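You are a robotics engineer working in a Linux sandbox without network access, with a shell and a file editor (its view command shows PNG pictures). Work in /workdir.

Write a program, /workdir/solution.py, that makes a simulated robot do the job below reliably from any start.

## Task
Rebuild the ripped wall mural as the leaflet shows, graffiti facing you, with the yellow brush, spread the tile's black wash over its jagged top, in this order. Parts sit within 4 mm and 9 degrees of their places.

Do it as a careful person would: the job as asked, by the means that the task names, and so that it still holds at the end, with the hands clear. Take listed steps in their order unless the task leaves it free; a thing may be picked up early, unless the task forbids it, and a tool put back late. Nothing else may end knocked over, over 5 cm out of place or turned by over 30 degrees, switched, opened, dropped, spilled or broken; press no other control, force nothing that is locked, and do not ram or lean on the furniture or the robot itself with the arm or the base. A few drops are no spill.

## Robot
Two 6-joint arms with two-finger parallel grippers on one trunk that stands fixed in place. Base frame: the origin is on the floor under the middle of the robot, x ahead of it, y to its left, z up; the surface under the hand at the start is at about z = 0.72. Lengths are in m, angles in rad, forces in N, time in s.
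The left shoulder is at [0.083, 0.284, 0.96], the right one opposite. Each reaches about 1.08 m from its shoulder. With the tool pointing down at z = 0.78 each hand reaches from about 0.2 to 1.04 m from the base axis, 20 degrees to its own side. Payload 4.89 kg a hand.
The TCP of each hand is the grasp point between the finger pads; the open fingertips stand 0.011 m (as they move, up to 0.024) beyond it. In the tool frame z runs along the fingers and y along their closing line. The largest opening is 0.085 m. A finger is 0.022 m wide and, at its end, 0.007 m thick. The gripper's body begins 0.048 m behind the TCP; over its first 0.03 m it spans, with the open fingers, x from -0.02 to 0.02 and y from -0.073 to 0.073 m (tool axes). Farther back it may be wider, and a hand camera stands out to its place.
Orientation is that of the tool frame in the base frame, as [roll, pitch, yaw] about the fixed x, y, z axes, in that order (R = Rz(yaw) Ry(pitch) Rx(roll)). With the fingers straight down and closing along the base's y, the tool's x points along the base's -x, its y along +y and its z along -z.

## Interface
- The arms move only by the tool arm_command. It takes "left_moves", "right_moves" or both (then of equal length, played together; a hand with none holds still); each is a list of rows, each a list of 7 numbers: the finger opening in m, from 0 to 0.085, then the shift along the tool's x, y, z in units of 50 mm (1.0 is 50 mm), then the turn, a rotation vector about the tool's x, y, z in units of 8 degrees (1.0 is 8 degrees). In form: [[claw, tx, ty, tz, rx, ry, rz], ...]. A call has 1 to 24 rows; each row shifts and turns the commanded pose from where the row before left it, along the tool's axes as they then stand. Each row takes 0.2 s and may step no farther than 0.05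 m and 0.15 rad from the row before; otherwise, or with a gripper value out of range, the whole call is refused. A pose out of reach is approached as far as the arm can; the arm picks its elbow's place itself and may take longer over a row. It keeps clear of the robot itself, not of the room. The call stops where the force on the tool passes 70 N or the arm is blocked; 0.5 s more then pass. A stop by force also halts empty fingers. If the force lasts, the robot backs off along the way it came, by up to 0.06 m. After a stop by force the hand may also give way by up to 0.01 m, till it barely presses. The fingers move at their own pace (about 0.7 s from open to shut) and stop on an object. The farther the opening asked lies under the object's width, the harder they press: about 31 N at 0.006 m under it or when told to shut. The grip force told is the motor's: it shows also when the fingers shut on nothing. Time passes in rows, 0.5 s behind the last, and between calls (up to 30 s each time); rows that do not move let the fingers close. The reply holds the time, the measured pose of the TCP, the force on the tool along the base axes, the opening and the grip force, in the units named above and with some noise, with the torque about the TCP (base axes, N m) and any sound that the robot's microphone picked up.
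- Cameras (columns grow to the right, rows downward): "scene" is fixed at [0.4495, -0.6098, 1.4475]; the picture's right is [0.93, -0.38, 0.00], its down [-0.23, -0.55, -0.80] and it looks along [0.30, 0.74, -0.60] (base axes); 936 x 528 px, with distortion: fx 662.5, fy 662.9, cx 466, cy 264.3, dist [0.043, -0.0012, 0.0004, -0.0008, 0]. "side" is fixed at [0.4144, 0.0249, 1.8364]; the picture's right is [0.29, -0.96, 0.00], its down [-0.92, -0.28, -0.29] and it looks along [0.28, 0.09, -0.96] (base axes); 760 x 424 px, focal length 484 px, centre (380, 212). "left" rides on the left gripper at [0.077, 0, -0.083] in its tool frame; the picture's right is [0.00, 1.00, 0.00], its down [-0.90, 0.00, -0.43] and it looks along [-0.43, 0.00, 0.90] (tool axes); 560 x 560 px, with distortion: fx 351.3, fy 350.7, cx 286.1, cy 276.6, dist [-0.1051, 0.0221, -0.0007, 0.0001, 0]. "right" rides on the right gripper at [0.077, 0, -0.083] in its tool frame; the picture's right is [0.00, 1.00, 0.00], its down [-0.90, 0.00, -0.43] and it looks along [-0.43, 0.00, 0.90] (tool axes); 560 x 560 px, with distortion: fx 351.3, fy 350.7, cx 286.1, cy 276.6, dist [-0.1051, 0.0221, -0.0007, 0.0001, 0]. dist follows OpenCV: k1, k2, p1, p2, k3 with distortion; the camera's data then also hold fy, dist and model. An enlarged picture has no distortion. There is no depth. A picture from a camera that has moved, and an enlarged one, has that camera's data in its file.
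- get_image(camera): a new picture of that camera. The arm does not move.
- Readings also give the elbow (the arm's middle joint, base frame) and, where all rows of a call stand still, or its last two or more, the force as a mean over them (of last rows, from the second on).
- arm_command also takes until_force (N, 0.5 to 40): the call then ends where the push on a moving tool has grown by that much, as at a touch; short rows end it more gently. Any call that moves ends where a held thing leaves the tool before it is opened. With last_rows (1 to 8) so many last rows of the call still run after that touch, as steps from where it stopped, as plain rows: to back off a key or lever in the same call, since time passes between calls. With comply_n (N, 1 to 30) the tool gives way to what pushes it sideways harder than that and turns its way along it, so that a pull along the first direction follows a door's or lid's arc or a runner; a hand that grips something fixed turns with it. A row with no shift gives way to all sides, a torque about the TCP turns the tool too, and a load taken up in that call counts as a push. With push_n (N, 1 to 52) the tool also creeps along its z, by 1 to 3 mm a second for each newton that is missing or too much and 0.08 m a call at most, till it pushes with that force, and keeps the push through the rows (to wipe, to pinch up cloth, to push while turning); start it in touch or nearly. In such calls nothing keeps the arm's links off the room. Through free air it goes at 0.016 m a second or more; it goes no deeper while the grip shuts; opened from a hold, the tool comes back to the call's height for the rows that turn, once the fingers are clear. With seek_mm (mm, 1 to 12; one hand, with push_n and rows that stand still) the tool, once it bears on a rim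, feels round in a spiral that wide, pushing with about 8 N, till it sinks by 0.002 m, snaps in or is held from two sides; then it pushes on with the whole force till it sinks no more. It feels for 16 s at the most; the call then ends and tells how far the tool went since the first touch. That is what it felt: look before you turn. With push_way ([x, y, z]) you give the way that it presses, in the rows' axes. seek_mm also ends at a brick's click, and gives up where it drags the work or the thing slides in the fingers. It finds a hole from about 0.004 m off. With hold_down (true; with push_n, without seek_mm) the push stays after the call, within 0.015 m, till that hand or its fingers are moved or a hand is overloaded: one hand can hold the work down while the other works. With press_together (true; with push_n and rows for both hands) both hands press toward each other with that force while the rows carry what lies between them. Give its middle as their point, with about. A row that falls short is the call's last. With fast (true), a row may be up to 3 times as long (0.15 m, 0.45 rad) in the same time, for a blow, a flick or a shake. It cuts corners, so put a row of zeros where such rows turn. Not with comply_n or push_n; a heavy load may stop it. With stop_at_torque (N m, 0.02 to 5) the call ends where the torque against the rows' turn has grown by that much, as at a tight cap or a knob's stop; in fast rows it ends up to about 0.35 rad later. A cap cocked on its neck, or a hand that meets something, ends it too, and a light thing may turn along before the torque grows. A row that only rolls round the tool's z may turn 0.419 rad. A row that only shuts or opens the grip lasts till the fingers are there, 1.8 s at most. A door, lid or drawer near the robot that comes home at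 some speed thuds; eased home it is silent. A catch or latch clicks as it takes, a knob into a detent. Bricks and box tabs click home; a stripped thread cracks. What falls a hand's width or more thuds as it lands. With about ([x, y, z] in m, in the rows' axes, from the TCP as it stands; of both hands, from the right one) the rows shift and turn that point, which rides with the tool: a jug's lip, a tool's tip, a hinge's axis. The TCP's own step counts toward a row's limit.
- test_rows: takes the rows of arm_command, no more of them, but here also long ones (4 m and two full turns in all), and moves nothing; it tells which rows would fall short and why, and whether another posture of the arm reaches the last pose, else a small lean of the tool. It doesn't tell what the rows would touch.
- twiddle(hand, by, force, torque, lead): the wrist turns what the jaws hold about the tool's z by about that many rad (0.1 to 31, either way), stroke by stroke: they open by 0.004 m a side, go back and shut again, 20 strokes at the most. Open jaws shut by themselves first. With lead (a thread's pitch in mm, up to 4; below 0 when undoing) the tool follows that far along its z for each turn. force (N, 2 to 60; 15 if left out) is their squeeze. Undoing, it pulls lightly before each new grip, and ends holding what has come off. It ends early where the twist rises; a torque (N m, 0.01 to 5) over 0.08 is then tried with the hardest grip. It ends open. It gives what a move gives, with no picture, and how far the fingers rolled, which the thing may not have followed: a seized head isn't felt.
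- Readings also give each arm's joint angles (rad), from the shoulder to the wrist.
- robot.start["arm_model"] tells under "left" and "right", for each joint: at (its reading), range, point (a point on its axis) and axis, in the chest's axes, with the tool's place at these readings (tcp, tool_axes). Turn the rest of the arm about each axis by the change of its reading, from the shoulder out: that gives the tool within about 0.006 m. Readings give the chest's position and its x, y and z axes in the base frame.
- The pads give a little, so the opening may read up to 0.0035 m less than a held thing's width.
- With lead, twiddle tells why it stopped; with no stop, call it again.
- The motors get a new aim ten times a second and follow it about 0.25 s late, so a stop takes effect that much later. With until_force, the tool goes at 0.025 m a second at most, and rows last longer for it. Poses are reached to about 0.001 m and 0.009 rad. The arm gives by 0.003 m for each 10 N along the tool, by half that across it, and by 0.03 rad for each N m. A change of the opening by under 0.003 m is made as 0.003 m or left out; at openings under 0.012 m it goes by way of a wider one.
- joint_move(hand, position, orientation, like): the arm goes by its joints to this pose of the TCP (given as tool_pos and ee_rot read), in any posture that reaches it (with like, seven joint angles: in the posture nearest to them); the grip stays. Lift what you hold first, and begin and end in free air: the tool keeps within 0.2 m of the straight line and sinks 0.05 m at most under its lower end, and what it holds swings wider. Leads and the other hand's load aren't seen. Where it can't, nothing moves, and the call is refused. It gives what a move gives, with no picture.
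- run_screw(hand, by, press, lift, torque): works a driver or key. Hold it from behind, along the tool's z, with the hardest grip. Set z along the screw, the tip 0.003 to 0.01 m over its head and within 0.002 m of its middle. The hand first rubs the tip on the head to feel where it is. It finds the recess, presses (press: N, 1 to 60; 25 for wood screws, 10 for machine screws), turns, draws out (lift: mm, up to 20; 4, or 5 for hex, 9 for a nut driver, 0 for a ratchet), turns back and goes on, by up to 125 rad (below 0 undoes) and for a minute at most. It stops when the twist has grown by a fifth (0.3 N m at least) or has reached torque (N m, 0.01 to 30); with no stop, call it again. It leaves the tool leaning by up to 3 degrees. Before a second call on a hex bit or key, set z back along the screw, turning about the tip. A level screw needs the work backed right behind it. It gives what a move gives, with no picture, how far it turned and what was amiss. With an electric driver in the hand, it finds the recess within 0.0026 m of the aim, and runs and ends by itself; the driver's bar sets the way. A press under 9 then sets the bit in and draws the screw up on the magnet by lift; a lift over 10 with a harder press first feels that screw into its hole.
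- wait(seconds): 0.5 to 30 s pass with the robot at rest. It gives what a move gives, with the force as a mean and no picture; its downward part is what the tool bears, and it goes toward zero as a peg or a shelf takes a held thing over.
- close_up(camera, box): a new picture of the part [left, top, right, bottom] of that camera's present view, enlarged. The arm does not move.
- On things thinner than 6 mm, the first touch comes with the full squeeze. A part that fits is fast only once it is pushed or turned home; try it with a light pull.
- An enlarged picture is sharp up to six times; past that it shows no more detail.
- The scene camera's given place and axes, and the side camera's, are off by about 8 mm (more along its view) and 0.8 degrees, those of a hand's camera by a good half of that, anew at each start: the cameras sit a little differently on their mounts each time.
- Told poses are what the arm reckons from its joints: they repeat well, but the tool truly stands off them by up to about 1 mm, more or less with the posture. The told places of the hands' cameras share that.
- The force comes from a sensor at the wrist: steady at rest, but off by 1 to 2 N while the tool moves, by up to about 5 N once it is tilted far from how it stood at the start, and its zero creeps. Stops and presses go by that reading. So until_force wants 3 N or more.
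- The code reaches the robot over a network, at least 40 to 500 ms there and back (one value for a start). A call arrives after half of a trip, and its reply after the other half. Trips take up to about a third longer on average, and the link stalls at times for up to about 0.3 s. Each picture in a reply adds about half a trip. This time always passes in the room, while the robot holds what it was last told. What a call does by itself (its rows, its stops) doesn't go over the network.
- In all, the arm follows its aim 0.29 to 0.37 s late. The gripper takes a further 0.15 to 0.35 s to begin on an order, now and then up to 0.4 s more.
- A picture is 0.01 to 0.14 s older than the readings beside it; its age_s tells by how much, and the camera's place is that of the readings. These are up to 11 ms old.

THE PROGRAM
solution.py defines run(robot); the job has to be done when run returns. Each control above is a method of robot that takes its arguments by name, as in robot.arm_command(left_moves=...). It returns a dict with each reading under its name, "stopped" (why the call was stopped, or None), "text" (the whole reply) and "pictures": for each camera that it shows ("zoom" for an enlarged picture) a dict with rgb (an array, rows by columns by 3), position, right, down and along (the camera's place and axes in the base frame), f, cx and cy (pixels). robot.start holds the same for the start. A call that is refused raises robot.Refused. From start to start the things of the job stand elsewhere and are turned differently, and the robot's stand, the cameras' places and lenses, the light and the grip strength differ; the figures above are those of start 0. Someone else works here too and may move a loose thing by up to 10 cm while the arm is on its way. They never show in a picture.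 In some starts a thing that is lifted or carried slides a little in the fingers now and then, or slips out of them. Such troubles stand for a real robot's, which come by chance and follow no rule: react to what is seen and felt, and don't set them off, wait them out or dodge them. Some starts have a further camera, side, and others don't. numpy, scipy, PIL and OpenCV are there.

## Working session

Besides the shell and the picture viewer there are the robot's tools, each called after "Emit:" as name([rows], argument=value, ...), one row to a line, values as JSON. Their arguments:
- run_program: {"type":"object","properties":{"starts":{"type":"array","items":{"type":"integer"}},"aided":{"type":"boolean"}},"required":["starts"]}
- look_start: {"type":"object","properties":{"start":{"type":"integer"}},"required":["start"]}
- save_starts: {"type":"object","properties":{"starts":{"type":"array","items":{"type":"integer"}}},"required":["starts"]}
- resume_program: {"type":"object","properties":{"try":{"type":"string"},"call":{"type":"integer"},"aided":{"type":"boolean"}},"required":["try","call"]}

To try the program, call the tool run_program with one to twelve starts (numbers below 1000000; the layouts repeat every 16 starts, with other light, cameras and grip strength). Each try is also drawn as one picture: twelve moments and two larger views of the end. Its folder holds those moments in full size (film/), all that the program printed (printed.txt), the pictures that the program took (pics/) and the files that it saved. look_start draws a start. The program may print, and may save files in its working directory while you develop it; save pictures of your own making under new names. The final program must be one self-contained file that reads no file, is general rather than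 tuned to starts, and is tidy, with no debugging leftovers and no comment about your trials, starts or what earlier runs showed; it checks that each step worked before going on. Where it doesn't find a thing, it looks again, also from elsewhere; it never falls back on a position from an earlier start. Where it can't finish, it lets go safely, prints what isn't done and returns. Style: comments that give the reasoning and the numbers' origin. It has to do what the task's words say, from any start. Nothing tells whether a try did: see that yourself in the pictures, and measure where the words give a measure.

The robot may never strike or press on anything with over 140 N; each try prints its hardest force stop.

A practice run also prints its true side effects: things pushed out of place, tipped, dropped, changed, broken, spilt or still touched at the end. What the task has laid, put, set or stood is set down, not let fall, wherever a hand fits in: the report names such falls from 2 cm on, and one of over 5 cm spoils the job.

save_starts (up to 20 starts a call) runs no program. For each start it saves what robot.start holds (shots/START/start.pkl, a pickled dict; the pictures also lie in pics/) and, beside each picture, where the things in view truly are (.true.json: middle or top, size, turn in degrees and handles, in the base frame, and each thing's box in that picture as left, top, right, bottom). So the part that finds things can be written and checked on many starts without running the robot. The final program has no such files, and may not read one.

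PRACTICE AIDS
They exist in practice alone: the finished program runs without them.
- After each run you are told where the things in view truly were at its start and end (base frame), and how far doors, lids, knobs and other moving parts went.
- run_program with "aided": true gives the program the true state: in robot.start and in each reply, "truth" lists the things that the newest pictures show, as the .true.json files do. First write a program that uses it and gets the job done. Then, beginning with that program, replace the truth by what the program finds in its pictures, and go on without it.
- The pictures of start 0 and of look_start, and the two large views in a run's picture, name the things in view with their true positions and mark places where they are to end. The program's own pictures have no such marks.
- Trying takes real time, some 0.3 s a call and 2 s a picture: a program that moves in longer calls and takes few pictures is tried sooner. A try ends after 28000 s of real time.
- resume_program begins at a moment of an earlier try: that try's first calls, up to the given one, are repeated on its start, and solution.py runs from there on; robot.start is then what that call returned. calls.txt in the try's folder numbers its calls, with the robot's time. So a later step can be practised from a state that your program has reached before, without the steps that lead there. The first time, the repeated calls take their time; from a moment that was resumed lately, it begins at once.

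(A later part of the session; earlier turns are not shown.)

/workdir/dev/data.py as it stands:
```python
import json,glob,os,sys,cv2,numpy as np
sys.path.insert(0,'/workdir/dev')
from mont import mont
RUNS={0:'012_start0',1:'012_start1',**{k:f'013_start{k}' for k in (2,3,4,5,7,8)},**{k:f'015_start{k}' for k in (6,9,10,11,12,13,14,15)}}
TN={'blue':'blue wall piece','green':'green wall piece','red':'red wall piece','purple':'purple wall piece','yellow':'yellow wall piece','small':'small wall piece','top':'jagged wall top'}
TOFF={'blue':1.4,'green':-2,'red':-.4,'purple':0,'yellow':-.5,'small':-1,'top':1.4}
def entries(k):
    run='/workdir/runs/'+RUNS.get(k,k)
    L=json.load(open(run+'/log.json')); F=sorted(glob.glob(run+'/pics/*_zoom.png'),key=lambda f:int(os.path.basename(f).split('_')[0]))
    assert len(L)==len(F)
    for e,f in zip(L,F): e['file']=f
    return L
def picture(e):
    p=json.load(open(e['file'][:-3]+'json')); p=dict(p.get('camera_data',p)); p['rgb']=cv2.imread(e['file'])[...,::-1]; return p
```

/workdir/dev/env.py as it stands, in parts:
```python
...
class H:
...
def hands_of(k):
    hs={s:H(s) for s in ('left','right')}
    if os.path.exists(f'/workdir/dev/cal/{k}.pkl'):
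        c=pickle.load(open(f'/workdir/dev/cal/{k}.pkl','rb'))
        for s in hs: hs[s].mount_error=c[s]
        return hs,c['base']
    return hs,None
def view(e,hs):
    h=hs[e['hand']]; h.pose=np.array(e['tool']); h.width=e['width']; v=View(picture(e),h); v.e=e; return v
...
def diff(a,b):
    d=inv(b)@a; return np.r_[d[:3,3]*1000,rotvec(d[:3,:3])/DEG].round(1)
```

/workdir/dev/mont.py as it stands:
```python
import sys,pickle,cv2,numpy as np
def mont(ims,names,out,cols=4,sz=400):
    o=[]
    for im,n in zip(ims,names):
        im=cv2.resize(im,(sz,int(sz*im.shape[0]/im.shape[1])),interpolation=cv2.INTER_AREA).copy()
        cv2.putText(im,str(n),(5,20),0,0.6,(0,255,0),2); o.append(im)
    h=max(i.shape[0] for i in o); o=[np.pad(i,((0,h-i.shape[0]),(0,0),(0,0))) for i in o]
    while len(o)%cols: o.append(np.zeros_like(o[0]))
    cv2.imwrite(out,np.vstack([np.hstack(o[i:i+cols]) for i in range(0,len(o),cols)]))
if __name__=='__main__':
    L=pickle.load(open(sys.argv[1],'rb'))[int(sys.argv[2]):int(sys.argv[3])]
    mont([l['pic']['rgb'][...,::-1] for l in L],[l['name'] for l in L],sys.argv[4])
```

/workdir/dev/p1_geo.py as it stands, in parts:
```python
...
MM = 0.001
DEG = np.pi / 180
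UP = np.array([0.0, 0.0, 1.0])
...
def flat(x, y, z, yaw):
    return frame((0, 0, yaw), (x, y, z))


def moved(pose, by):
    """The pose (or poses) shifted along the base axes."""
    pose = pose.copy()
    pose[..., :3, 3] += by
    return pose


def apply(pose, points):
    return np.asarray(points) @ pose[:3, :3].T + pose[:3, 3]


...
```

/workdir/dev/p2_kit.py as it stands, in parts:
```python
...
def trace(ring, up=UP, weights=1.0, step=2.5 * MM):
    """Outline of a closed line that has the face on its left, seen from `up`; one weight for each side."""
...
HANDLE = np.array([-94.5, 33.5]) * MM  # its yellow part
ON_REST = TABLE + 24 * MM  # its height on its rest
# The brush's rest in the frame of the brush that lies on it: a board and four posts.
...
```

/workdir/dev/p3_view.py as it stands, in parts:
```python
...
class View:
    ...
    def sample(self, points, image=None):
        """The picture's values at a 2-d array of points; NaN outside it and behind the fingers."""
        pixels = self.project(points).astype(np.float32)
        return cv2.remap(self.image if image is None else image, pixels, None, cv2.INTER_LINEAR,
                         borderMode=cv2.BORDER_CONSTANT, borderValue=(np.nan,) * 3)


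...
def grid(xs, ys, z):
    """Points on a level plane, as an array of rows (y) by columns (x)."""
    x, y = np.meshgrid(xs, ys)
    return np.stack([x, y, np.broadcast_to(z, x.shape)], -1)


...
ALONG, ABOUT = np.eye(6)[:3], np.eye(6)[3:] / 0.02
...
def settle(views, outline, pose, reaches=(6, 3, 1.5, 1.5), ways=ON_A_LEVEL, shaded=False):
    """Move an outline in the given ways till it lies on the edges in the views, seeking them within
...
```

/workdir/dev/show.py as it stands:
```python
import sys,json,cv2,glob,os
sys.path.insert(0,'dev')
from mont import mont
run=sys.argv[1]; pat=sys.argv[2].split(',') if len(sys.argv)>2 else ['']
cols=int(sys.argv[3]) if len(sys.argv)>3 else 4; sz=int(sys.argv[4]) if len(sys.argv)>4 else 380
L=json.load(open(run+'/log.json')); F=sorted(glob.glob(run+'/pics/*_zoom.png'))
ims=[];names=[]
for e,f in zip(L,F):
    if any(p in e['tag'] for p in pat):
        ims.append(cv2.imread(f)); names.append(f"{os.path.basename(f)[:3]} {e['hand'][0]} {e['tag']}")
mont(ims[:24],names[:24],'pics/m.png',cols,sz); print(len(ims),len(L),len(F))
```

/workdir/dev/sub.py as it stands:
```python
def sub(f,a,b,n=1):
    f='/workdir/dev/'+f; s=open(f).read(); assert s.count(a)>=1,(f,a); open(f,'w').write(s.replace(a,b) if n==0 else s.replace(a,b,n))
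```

Emit:
run_program(starts=[0], aided=true)

```text
start 0: the program ran to its end; ended at 1024 s after 509 calls; force stops 0; side effects: none; picture: runs/018_start0/film.png
truly, at the start (base frame, m): blue wall piece middle [0.794, -0.175, 0.743], turned -102.0 degrees; green wall piece middle [0.799, 0.329, 0.744], turned -120.0 degrees; red wall piece middle [0.727, 0.179, 0.741], turned -86.0 degrees; purple wall piece middle [0.641, 0.205, 0.741], turned -171.0 degrees; yellow wall piece middle [0.891, 0.487, 0.741], turned 83.0 degrees; small wall piece middle [0.977, -0.193, 0.736], turned 72.0 degrees; jagged wall top middle [0.67, 0.357, 0.748], turned 4.0 degrees; yellow brush middle [0.642, 0.015, 0.744], turned -125.0 degrees; wash tile middle [0.65, -0.2, 0.724], turned -87.0 degrees; brush rest middle [0.648, 0.023, 0.732], turned -125.0 degrees; mould plate middle [0.71, -0.342, 0.75], turned -90.0 degrees; mould plate middle [0.71, -0.386, 0.75], turned -90.0 degrees
truly, at the end (base frame, m): blue wall piece middle [0.821, 0.111, 0.763], turned -90.0 degrees; green wall piece middle [0.82, 0.03, 0.764], turned -90.0 degrees; red wall piece middle [0.821, 0.134, 0.799], turned -90.0 degrees; purple wall piece middle [0.82, 0.008, 0.799], turned -90.0 degrees; yellow wall piece middle [0.821, 0.071, 0.799], turned -90.0 degrees; small wall piece middle [0.82, 0.009, 0.836], turned -90.0 degrees; jagged wall top middle [0.82, 0.091, 0.848], turned 89.0 degrees; yellow brush middle [0.645, 0.015, 0.744], turned -125.0 degrees; mould plate middle [0.71, -0.518, 0.75], turned -90.0 degrees; mould plate middle [0.71, -0.474, 0.75], turned -90.0 degrees; mould plate middle [0.71, -0.43, 0.75], turned -90.0 degrees
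] -89.98 [[-0.2, 2.2, -6.1], [1.4, 2.2, -0.8]] 26 cpu 1
76|171s survey 38 cpu 11 184 blue[-0.9 -0.1 0.0|0.1] green[-0.0 0.1 0.0|0.2] red[-0.8 0.3 0.0|-0.2] purple[-0.5 -0.2 0.0|-0.2] yellow[0.1 -1.0 0.0|-0.5] small[0.5 0.3 0.0|0.2] jagged[0.3 -0.0 0.0|0.1] tile[-0.5 0.6 4.0|-179.7] brush[-0.1 1.1 0.0|-0.1]
94|212s blue piece left c1.6 lean40 cpu1 hover [0.9 0.6 0.0|-0.4] n5 mount n7 | h 2 [1.5 -1.0 0.0|0.0]
115|261s green piece right c2.1 lean40 cpu1 hover [-0.1 0.9 0.0|0.6] n7 mount n8 | h 0 [0.1 0.0 0.0|0.0]
134|299s red piece left c0.0 lean-0 cpu0 hover [-0.6 0.0 0.0|-0.2] n6 mount n7 | h 1 [0.7 -1.0 0.0|0.0]
158|348s purple piece left c0.0 lean-0 cpu0 hover [-0.3 -0.0 0.0|-0.0] n5 mount n13 | h 0 [1.1 -1.0 0.0|0.0]
184|405s yellow piece left c0.0 lean-0 cpu1 hover [-0.2 -0.8 0.0|-0.4] n6 mount n14 | h 2 [-0.4 -1.0 0.0|0.0]
184|405s small piece right c1.8 lean30 FERRY [ 0.77 -0.21] cpu0
220|479s small piece right c0.6 lean-0 cpu0 hover [0.1 0.1 0.0|-0.5] n5 mount n7 | h 0 [0.1 0.0 0.0|0.0]
239|518s jagged top left c0.0 lean-0 cpu0 hover [1.4 0.7 0.0|-0.1] n6 mount n7 | h 2 [0.5 -1.0 0.0|0.0]
250|537s cover None
256|549s dip tip [60.2 -0.  67.1]
279|617s cover 0.932
285|629s dip tip [62.8 -0.  63.5]
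the brush did not touch the jagged top; looking again
332|739s survey 22 cpu 1 200 tile[-0.2 0.6 4.0|-179.9] brushNone
the brush on its rest or the tile was not found; looking again
354|772s survey 22 cpu 1 193 tile[-0.8 0.5 4.0|-179.6] brushNone
the brush on its rest or the tile was not found; looking again
376|806s survey 22 cpu 1 200 tile[-0.5 0.3 4.0|-179.8] brushNone
the brush on its rest or the tile was not found; looking again
398|844s survey 22 cpu 1 197 tile[-0.4 0.4 4.0|-179.8] brushNone
the brush on its rest or the tile was not found; looking again
420|878s survey 22 cpu 1 215 tile[-0.8 0.4 4.0|-179.7] brushNone
the brush on its rest or the tile was not found; looking again
442|912s survey 22 cpu 1 213 tile[-0.5 0.4 4.0|-179.9] brushNone
the brush on its rest or the tile was not found; looking again
464|951s survey 22 cpu 1 196 tile[-0.2 0.6 4.0|-179.6] brushNone
the brush on its rest or the tile was not found; looking again
486|984s survey 22 cpu 1 223 tile[-0.7 0.3 4.0|-179.7] brushNone
the brush on its rest or the tile was not found; looking again
508|1018s survey 22 cpu 1 219 tile[-0.5 0.3 4.0|-180.0] brushNone
the brush on its rest or the tile was not found; looking again
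Gave up: ten attempts were not enough. Not done: the wash
509|1024s end
```

```bash
cd /workdir && cat > dev/calls.py <<'E'
import json,sys,numpy as np
C=json.load(open(sys.argv[1]+'/calls.json'))
for c in C:
    if int(sys.argv[2])<=c['n']<=int(sys.argv[3]):
        r=c['rep']; kw=c['kw']; side='left' if 'left_moves' in kw or kw.get('camera')=='left' else 'right'
        if c['k']=='close_up': print(c['n'],c['tag'],'look',side); continue
        print(c['n'],c['tag'],side[0],len(kw.get(side+'_moves',[])),{k:v for k,v in kw.items() if 'moves' not in k and k!='push_way'} or '',np.round(r[side+'_tool_pos'],4),r[side+'_contact_force'],r[side+'_gripper_width'],r[side+'_grip_force'],(r['stopped'] or '')[:60])
E
python3 dev/calls.py runs/018_start0 240 310; python3 dev/show.py runs/018_start0 paint 5 380
```

```text
240 paint close_in:brush l 13  [0.6415 0.0098 0.8247] [-2.3, -1.0, 2.4] 0.0316 0.1 
241 paint close_in:brush look left
242 paint close_in:brush l 1  [0.6415 0.0099 0.8075] [-2.5, -0.9, 2.5] 0.0316 0.2 
243 paint close_in:brush l 11 {'until_force': 6} [0.6407 0.0095 0.755 ] [-2.4, -0.5, 2.6] 0.0316 0.1 
244 paint close_in:brush look left
245 paint l 1  [0.6408 0.0095 0.7551] [-2.4, -0.8, 2.6] 0.0164 0.1 
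246 paint l 1  [0.6408 0.0095 0.7551] [-2.1, -0.7, 2.7] 0.0137 2.7 
247 paint l 1  [0.6408 0.0095 0.7551] [-2.3, -0.9, 2.6] 0.0137 18.3 
248 paint l 5  [0.6406 0.0096 0.8251] [-2.0, -1.0, 1.1] 0.0137 18.7 
249 paint brightness l 19  [0.8112 0.0912 1.027 ] [0.6, -1.3, 0.2] 0.0137 18.1 
250 paint brightness look left
251 paint dip l 11  [ 0.647  -0.2005  0.9166] [1.0, -0.6, 1.3] 0.0137 18.3 
252 paint dip look left
253 paint dip look left
254 paint dip l 8  [ 0.6447 -0.2003  0.8368] [0.5, -0.7, 1.2] 0.0137 18.0 
255 paint dip l 24 {'until_force': 3.0} [ 0.6455 -0.2007  0.818 ] [0.8, -1.2, 2.4] 0.0137 18.1 stopped in row 23 (left hand): the force on the tool changed
256 paint dip l 3  [ 0.6456 -0.2004  0.8777] [0.6, -0.7, 0.3] 0.0137 18.2 
257 paint stroke l 18  [0.812  0.1457 0.9933] [0.3, -1.0, 1.4] 0.0137 18.8 
258 paint stroke l 4 {'until_force': 6} [0.8119 0.1455 0.9738] [0.2, -1.2, 1.0] 0.0137 18.6 
259 paint stroke l 20 {'until_force': 3.0} [0.8121 0.146  0.9628] [0.7, -0.8, 2.6] 0.0137 17.5 stopped in row 14 (left hand): the force on the tool changed
260 paint stroke l 19 {'push_n': 4.0} [0.8122 0.1079 0.964 ] [0.3, -0.1, 3.9] 0.0137 17.9 
261 paint stroke l 19 {'push_n': 4.0} [0.8129 0.0697 0.9595] [0.6, 0.7, 2.8] 0.0137 18.5 
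262 paint stroke l 17 {'push_n': 4.0} [0.8132 0.0357 0.953 ] [0.8, -0.7, 1.2] 0.0137 18.9 
263 paint stroke l 2  [0.8132 0.0357 0.988 ] [0.4, -0.9, 0.6] 0.0137 18.4 
264 paint stroke l 7  [0.8043 0.1451 0.9926] [0.5, -0.7, 1.2] 0.0137 18.1 
265 paint stroke l 4 {'until_force': 6} [0.8042 0.1449 0.9726] [1.0, -1.1, 1.6] 0.0137 18.4 
266 paint stroke l 20 {'until_force': 3.0} [0.8043 0.1452 0.9626] [1.1, -1.1, 2.4] 0.0137 18.4 stopped in row 14 (left hand): the force on the tool changed
267 paint stroke l 19 {'push_n': 4.6} [0.8038 0.107  0.9636] [0.4, 0.2, 2.4] 0.0137 18.2 
268 paint stroke l 19 {'push_n': 4.6} [0.8046 0.0691 0.9594] [1.0, 1.2, 3.6] 0.0137 18.2 
269 paint stroke l 17 {'push_n': 4.6} [0.805  0.0356 0.952 ] [1.1, -0.9, 0.3] 0.0137 18.9 
270 paint stroke l 2  [0.8048 0.035  0.9876] [0.6, -1.0, 0.5] 0.0137 18.5 
271 paint stroke l 7  [0.8245 0.145  0.9926] [0.6, -1.3, 1.9] 0.0137 18.3 
272 paint stroke l 4 {'until_force': 6} [0.8243 0.1449 0.9724] [0.5, -0.8, 1.8] 0.0137 18.5 
273 paint stroke l 20 {'until_force': 3.0} [0.8243 0.1447 0.9625] [1.0, -0.8, 3.5] 0.0137 18.5 stopped in row 14 (left hand): the force on the tool changed
274 paint stroke l 19 {'push_n': 4.8} [0.8243 0.1069 0.9631] [0.3, 0.2, 4.1] 0.0137 18.5 
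275 paint stroke l 19 {'push_n': 4.8} [0.8248 0.0698 0.9588] [0.5, 1.4, 4.1] 0.0137 18.3 
276 paint stroke l 17 {'push_n': 4.8} [0.8255 0.0346 0.9518] [0.6, -0.6, 1.3] 0.0137 18.3 
277 paint stroke l 2  [0.8258 0.035  0.9872] [0.6, -0.5, 0.6] 0.0137 18.5 
278 paint brightness l 4  [0.8138 0.0908 1.0261] [0.5, -1.1, 0.9] 0.0137 18.0 
279 paint brightness look left
280 paint dip l 11  [ 0.6486 -0.2013  0.9164] [1.4, -0.5, 1.3] 0.0137 17.8 
281 paint dip look left
282 paint dip look left
283 paint dip l 8  [ 0.6471 -0.1995  0.8381] [0.9, -0.4, 1.5] 0.0137 18.0 
284 paint dip l 24 {'until_force': 3.0} [ 0.6471 -0.1996  0.8173] [1.0, -1.2, 2.5] 0.0137 18.4 stopped in row 24 (left hand): the force on the tool changed
285 paint dip l 3  [ 0.6469 -0.1993  0.8767] [0.6, -1.5, 0.6] 0.0137 18.2 
286 paint stroke l 15  [0.8175 0.0355 0.9805] [0.8, -1.1, 1.1] 0.0137 18.4 
287 paint stroke l 4 {'until_force': 6} [0.8176 0.0354 0.9605] [0.1, -0.9, 1.7] 0.0137 17.9 
288 paint stroke l 20 {'until_force': 3.0} [0.8175 0.0351 0.9505] [0.9, -1.5, 1.8] 0.0137 18.3 stopped in row 14 (left hand): the force on the tool changed
289 paint stroke l 19 {'push_n': 4.7} [0.8177 0.0738 0.9583] [0.4, -3.8, 4.7] 0.0137 17.6 
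290 paint stroke l 19 {'push_n': 4.7} [0.8171 0.1103 0.9615] [0.4, -4.9, 5.1] 0.0137 18.2 
291 paint stroke l 17 {'push_n': 4.7} [0.8166 0.1454 0.9609] [0.0, -2.9, 4.4] 0.0137 17.2 
292 paint stroke l 2  [0.8165 0.1457 0.9948] [0.8, -0.7, 0.4] 0.0137 17.6 
293 paint stroke l 5  [0.8107 0.0346 0.9793] [0.8, -0.3, 1.0] 0.0137 17.7 
294 paint stroke l 4 {'until_force': 6} [0.8108 0.0348 0.9596] [0.4, -0.9, 1.7] 0.0137 18.2 
295 paint stroke l 20 {'until_force': 3.0} [0.8108 0.0344 0.9465] [0.7, -1.6, 2.3] 0.0137 18.0 stopped in row 16 (left hand): the force on the tool changed
296 paint stroke l 19 {'push_n': 4.7} [0.8103 0.0731 0.9462] [0.2, -2.3, 1.5] 0.0133 16.8 
297 paint stroke l 19 {'push_n': 4.7} [0.8102 0.1108 0.937 ] [-0.3, -2.0, 1.9] 0.0137 17.1 
298 paint stroke l 17 {'push_n': 4.7} [0.81   0.145  0.9286] [0.5, -1.3, 1.4] 0.0137 17.2 
299 paint stroke l 2  [0.8103 0.1452 0.9635] [0.9, -0.8, 0.8] 0.0137 17.6 
300 paint stroke l 8  [0.8296 0.0348 0.9781] [0.8, -1.0, 1.6] 0.0137 17.6 
301 paint stroke l 4 {'until_force': 6} [0.8297 0.0348 0.9588] [1.1, -0.9, 1.3] 0.0137 17.8 
302 paint stroke l 20 {'until_force': 3.0} [0.8299 0.0347 0.9389] [0.9, -1.0, 1.8] 0.0137 17.2 
303 paint l 1  [0.8299 0.0347 0.939 ] [1.1, -1.2, 1.6] 0.0137 17.3 
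304 paint l 4  [0.8299 0.0346 0.9999] [0.8, -1.3, 0.7] 0.0137 17.2 
305 paint set_down l 23  [0.6402 0.0084 0.8251] [-1.9, -0.2, 2.8] 0.0137 17.4 
306 paint set_down l 12 {'until_force': 6} [0.6406 0.0091 0.7699] [-2.3, 0.0, 2.5] 0.0137 18.2 
307 paint set_down l 16 {'until_force': 4} [0.6407 0.0092 0.7537] [-2.0, -0.7, 3.7] 0.0137 17.5 stopped in row 14 (left hand): the force on the tool changed
308 paint set_down l 1  [0.6407 0.0092 0.7537] [-1.9, -0.5, 2.6] 0.0316 0.2 
309 paint set_down l 5  [0.6398 0.0096 0.8248] [-2.5, -0.5, 1.6] 0.0316 0.0 
310 retreat l 9  [0.6392 0.009  0.9999] [-2.6, -0.8, 1.7] 0.0316 0.1 
8 152 152
```

View /workdir/pics/m.png

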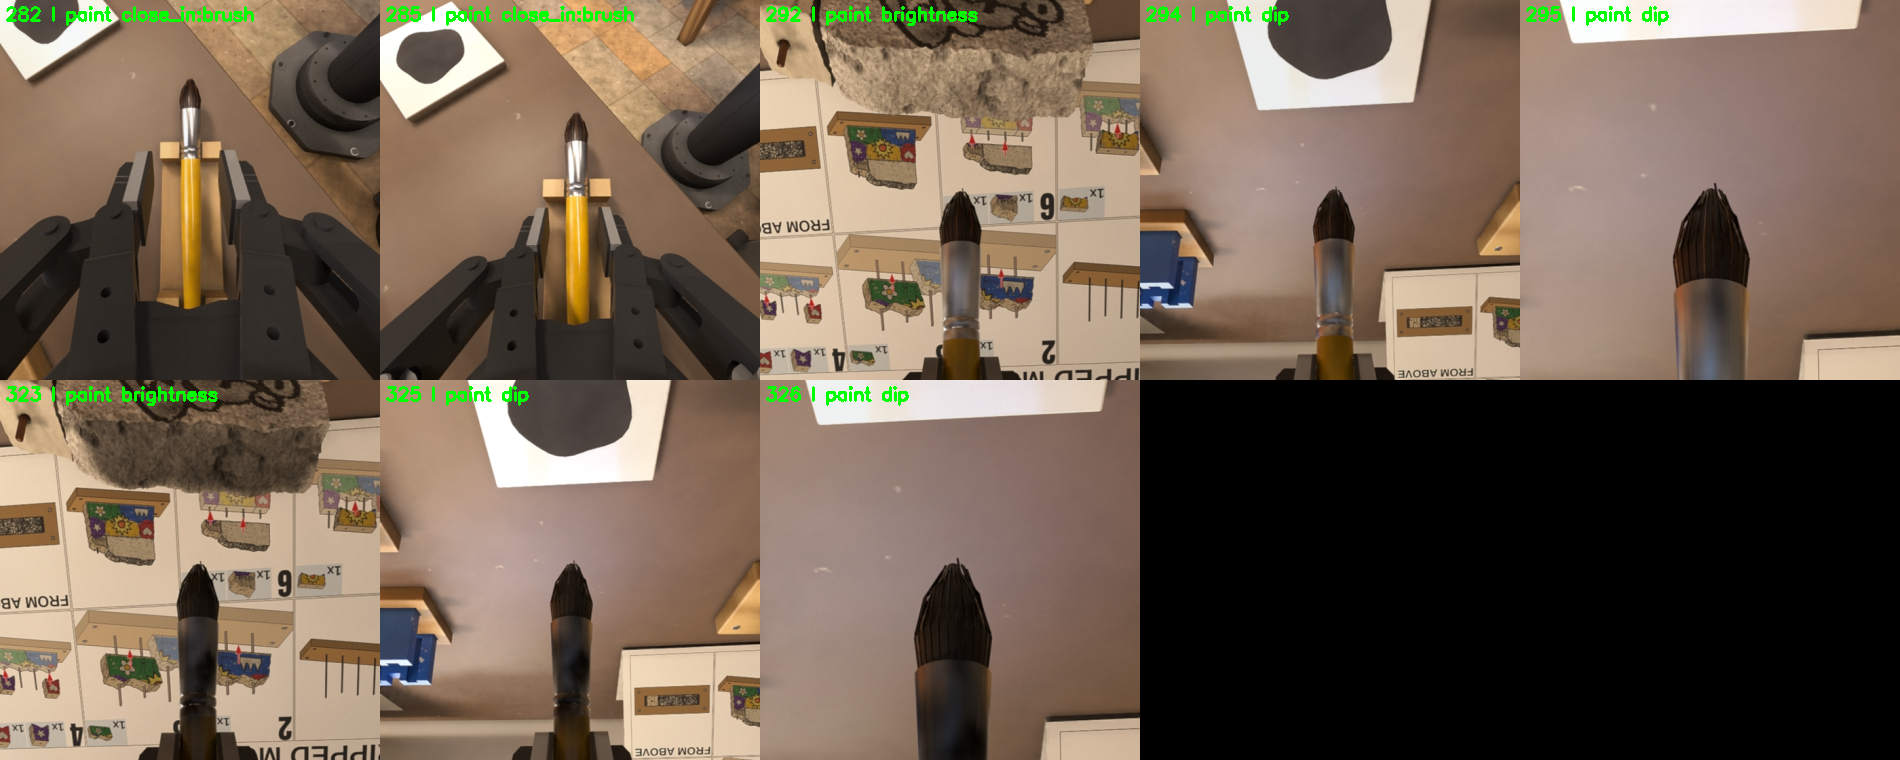

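```bash
cd /workdir && python3 - <<'E'
import sys; sys.path.insert(0,'dev')
from env import *
E=entries('018_start0'); ims=[];names=[]
for e in E:
    if 311<e['n']<333 or 60<e['n']<76:
        p=picture(e); h=H(e['hand']); h.mount_error=np.array(e['mount']); v=view(e,{e['hand']:h})
        if np.isfinite(v.sample(np.array([[[0.645,0.015,0.744]]]))).all():
            B=flat(0.645,0.015,0.744,-125*DEG)
            im=v.sample(apply(B,grid(np.arange(-110,110,0.4)*MM,np.arange(-30,30,0.4)*MM,0)),p['rgb'].astype(np.float32))
            ims.append(np.nan_to_num(im)[...,::-1].astype(np.uint8)); print(e['n'],np.round(v.sample(apply(B,np.outer(np.arange(-90,40,15)*MM,(1,0,0)))[None])[0,:,2],2))
cv2.imwrite('pics/a.png',np.vstack(ims))
E
ls runs/018_start0/film
```

```text
61 [1.24 1.27 1.27 1.18 1.23 1.25 1.31 1.1  0.89]
63 [1.75 1.52 1.24 1.02 0.84 0.77 0.77 0.83 0.82]
322 [0.7  0.84 0.33 0.46 0.07 0.16 0.09 0.08 0.16]
00_0s.png
01_46s.png
02_93s.png
03_121s.png
04_177s.png
05_249s.png
06_349s.png
07_484s.png
08_664s.png
09_779s.png
10_912s.png
11_1024s.png
```

View /workdir/pics/a.png

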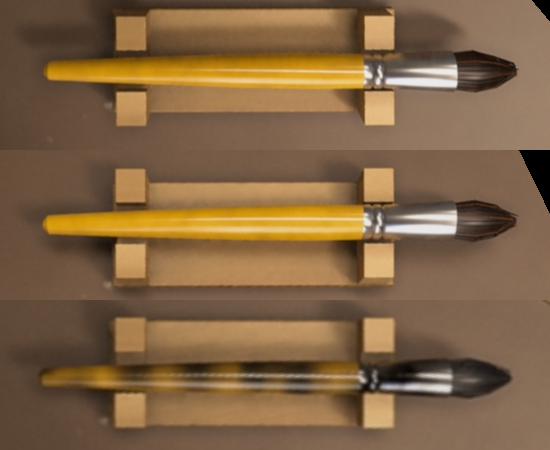

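View /workdir/runs/018_start0/film.png

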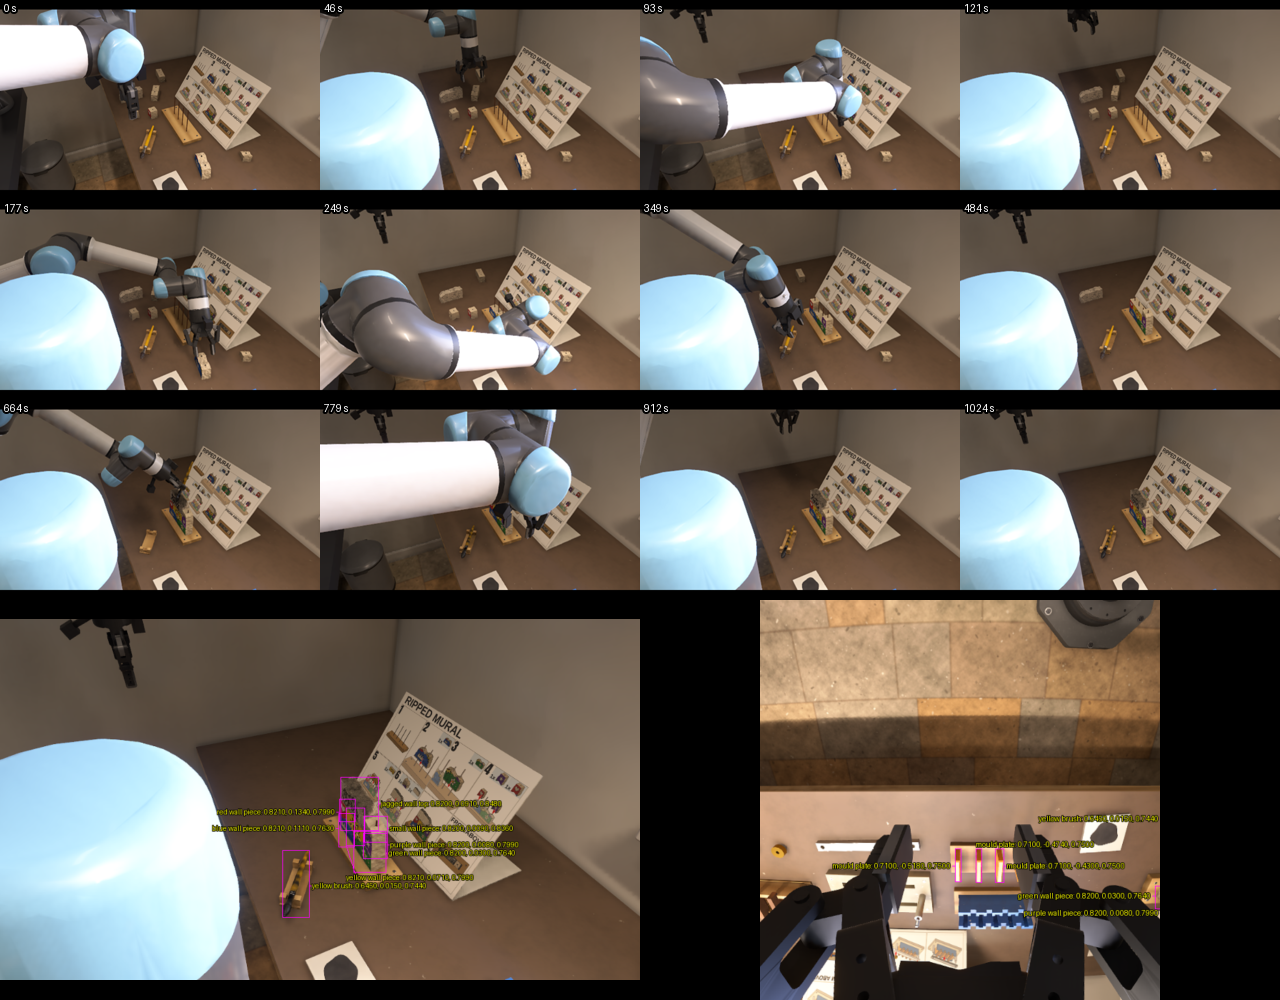

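```bash
cd /workdir/dev && python3 - <<'E'
from sub import sub
sub('p2_kit.py',"ON_REST = ","""BRUSH_SIDE = np.array([(-95, 3.6, 0), (-60, 5, 0), (-12, 6.4, 0), (34, 6.2, 0), (71, 8, 0), (78, 8, 0), (88, 5, 0),
                       (95, 1.5, 0)]) * MM
BRUSH_OUTLINE = trace(np.r_[BRUSH_SIDE * (1, -1, 1), BRUSH_SIDE[::-1]], weights=[1, 1, 1, 1, 1, 2, 2, 4, 2, 2, 1, 1, 1, 1, 1, 4])
ON_REST = """)
E
cd .. && cat > dev/t_brush2.py <<'E'
from env import *
rng=np.random.default_rng(0)
def mk(e):
    h=H(e['hand']); h.mount_error=np.array(e['mount']); return view(e,{e['hand']:h})
W=np.array([*ALONG,ABOUT[2]])
for k in range(16):
    E=entries(k); hs,base=hands_of(k); out=[]
    for tags in (('survey',),('yellow brush',)):
        V=[view(e,hs) for e in E if e['tag'] in tags]
        if not V: continue
        T={t['name']:t for v in V for t in v.e['truth']}; t=T['yellow brush']; B=flat(*t['centre'],t['yaw']*DEG)
        side=np.cross(UP,B[:3,0]); ways=np.r_[W,[np.r_[0,0,0,side/0.02]]]
        p0=B@flat(*rng.normal(0,0.002,2),0,rng.normal(0,0.02))
        p,fit=settle(V,BRUSH_OUTLINE,p0,(4,2,1.5,1.5),shaded=True); out+=[diff(p,B)[[0,1,5]],'%.2f'%fit,'off %.2f'%settle(V,BRUSH_OUTLINE,B@flat(0,0.012,0,0.0),(4,2,1.5,1.5),shaded=True)[1],'along %.2f'%settle(V,BRUSH_OUTLINE,B@flat(0.05,0,0,0.0),(4,2,1.5,1.5),shaded=True)[1]]
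        if len(V)==2: p,fit=settle(V,BRUSH_OUTLINE,moved(p0,-UP*0.008),(6,3,2,1.5,1.5),ways,shaded=True); out+=[diff(p,B),'%.2f'%fit]
    print(k,*out)
E=entries('018_start0'); B=flat(0.645,0.015,0.744,-125*DEG)
for a,b in ((311,333),(333,355),(355,377),(377,399),(241,241),(244,244)):
    V=[mk(e) for e in E if a<=e['n']<=b]; p,fit=settle(V,BRUSH_OUTLINE,B,(4,2,1.5,1.5),shaded=True); print(a,diff(p,B),fit)
E
python3 dev/t_brush2.py
```

```text
0 [ 0.3 -0.1 -0.2] 0.74 off 0.33 along 0.50
1 [0.9 0.5 0.1] 0.77 off 0.38 along 0.43
2 [-0.2  0.8 -0.3] 0.85 off 0.49 along 0.51 [-0.2  0.2 -0.4] 0.88 off 0.42 along 0.49 [-0.8  0.2  0.7  0.  -1.8 -0.2] 0.88
3 [-0.   0.4 -0.3] 0.82 off 0.39 along 0.45 [-0.2 -0.  -0.5] 0.86 off 0.35 along 0.51 [-0.7 -0.  -0.1  0.  -1.5 -0.3] 0.87
4 [ 0.9  0.1 -0.3] 0.80 off 0.37 along 0.37 [ 1.  -0.9 -0.3] 0.88 off 0.38 along 0.48 [ 0.8 -0.9 -1.1 -0.  -0.9 -0.3] 0.88
5 [ 1.1 -0.8  0.1] 0.88 off 0.41 along 0.53 [ 2.1 -0.9  0. ] 0.89 off 0.35 along 0.53 [ 1.9 -1.  -1.5  0.  -0.8  0.1] 0.90
6 [ 0.4 -1.5 -0.1] 0.84 off 0.44 along 0.50 [ 2.  -1.3 -0.3] 0.88 off 0.43 along 0.50 [-0.6 -1.2 -8.1 -0.  -3.9 -0.1] 0.78
7 [-0.3 -0.4 -0.1] 0.81 off 0.40 along 0.50 [-0.7 -0.7 -0.2] 0.89 off 0.42 along 0.54 [-1.4 -0.8 -1.1 -0.1 -1.7 -0. ] 0.90
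8 [ 0.5 -0.2 -0.2] 0.79 off 0.40 along 0.50 [1.5 3.  2.4] 0.63 off 0.44 along 0.47 [  0.4   0.7 -12.9   0.1   5.8   0.9] 0.69
9 [-0.1  0.6  0.5] 0.82 off 0.43 along 0.47 [ 0.5 -0.1  0.3] 0.89 off 0.41 along 0.51 [ 0.5 -0.1 -0.7  0.   0.3  0.3] 0.89
10 [ 0.1 -0.2 -0.3] 0.81 off 0.43 along 0.48 [ 1.2 -0.2 -0.5] 0.90 off 0.40 along 0.55 [ 0.9 -0.3 -0.7  0.  -0.7 -0.4] 0.90
11 [ 0.7 -1.3  0.4] 0.77 off 0.42 along 0.52 [ 1.6 -0.6 -0.3] 0.87 off 0.40 along 0.59 [ 1.1 -0.9 -2.9  0.  -1.3 -0.1] 0.89
12 [-0.3  0.5  0.1] 0.81 off 0.39 along 0.44 [-0.1 -0.3 -0.2] 0.91 off 0.41 along 0.50 [ 0.4 -0.6 -2.8  0.   2.2 -0.3] 0.87
13 [0.3 0.2 0.1] 0.80 off 0.42 along 0.51 [ 0.8  0.3 -0.5] 0.90 off 0.39 along 0.48 [ 0.3  0.2 -1.7  0.  -1.5 -0.4] 0.90
14 [ 1.3  1.8 -0.1] 0.83 off 0.38 along 0.40 [ 1.6  1.1 -0.1] 0.91 off 0.42 along 0.48 [ 1.1  1.  -0.7  0.  -1.4  0.1] 0.92
15 [-0.8  1.3  0.5] 0.84 off 0.38 along 0.45 [-0.1  0.7  0.3] 0.88 off 0.35 along 0.50 [-0.5  0.7 -0.9 -0.  -0.9  0.3] 0.89
311 [0.3 0.8 0.  0.  0.  0.1] 0.7441343978629239
333 [0.1 0.4 0.  0.  0.  0.3] 0.6546333367476832
355 [0.4 0.6 0.  0.  0.  0.2] 0.7053907478904738
377 [0.7 0.7 0.  0.  0.  0.1] 0.7375978106272334
241 [ 3.3 -1.3  0.   0.   0.  -0.3] 0.8330693480582639
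244 [ 3.6 -1.3  0.   0.   0.  -0.3] 0.8698740211557411
```

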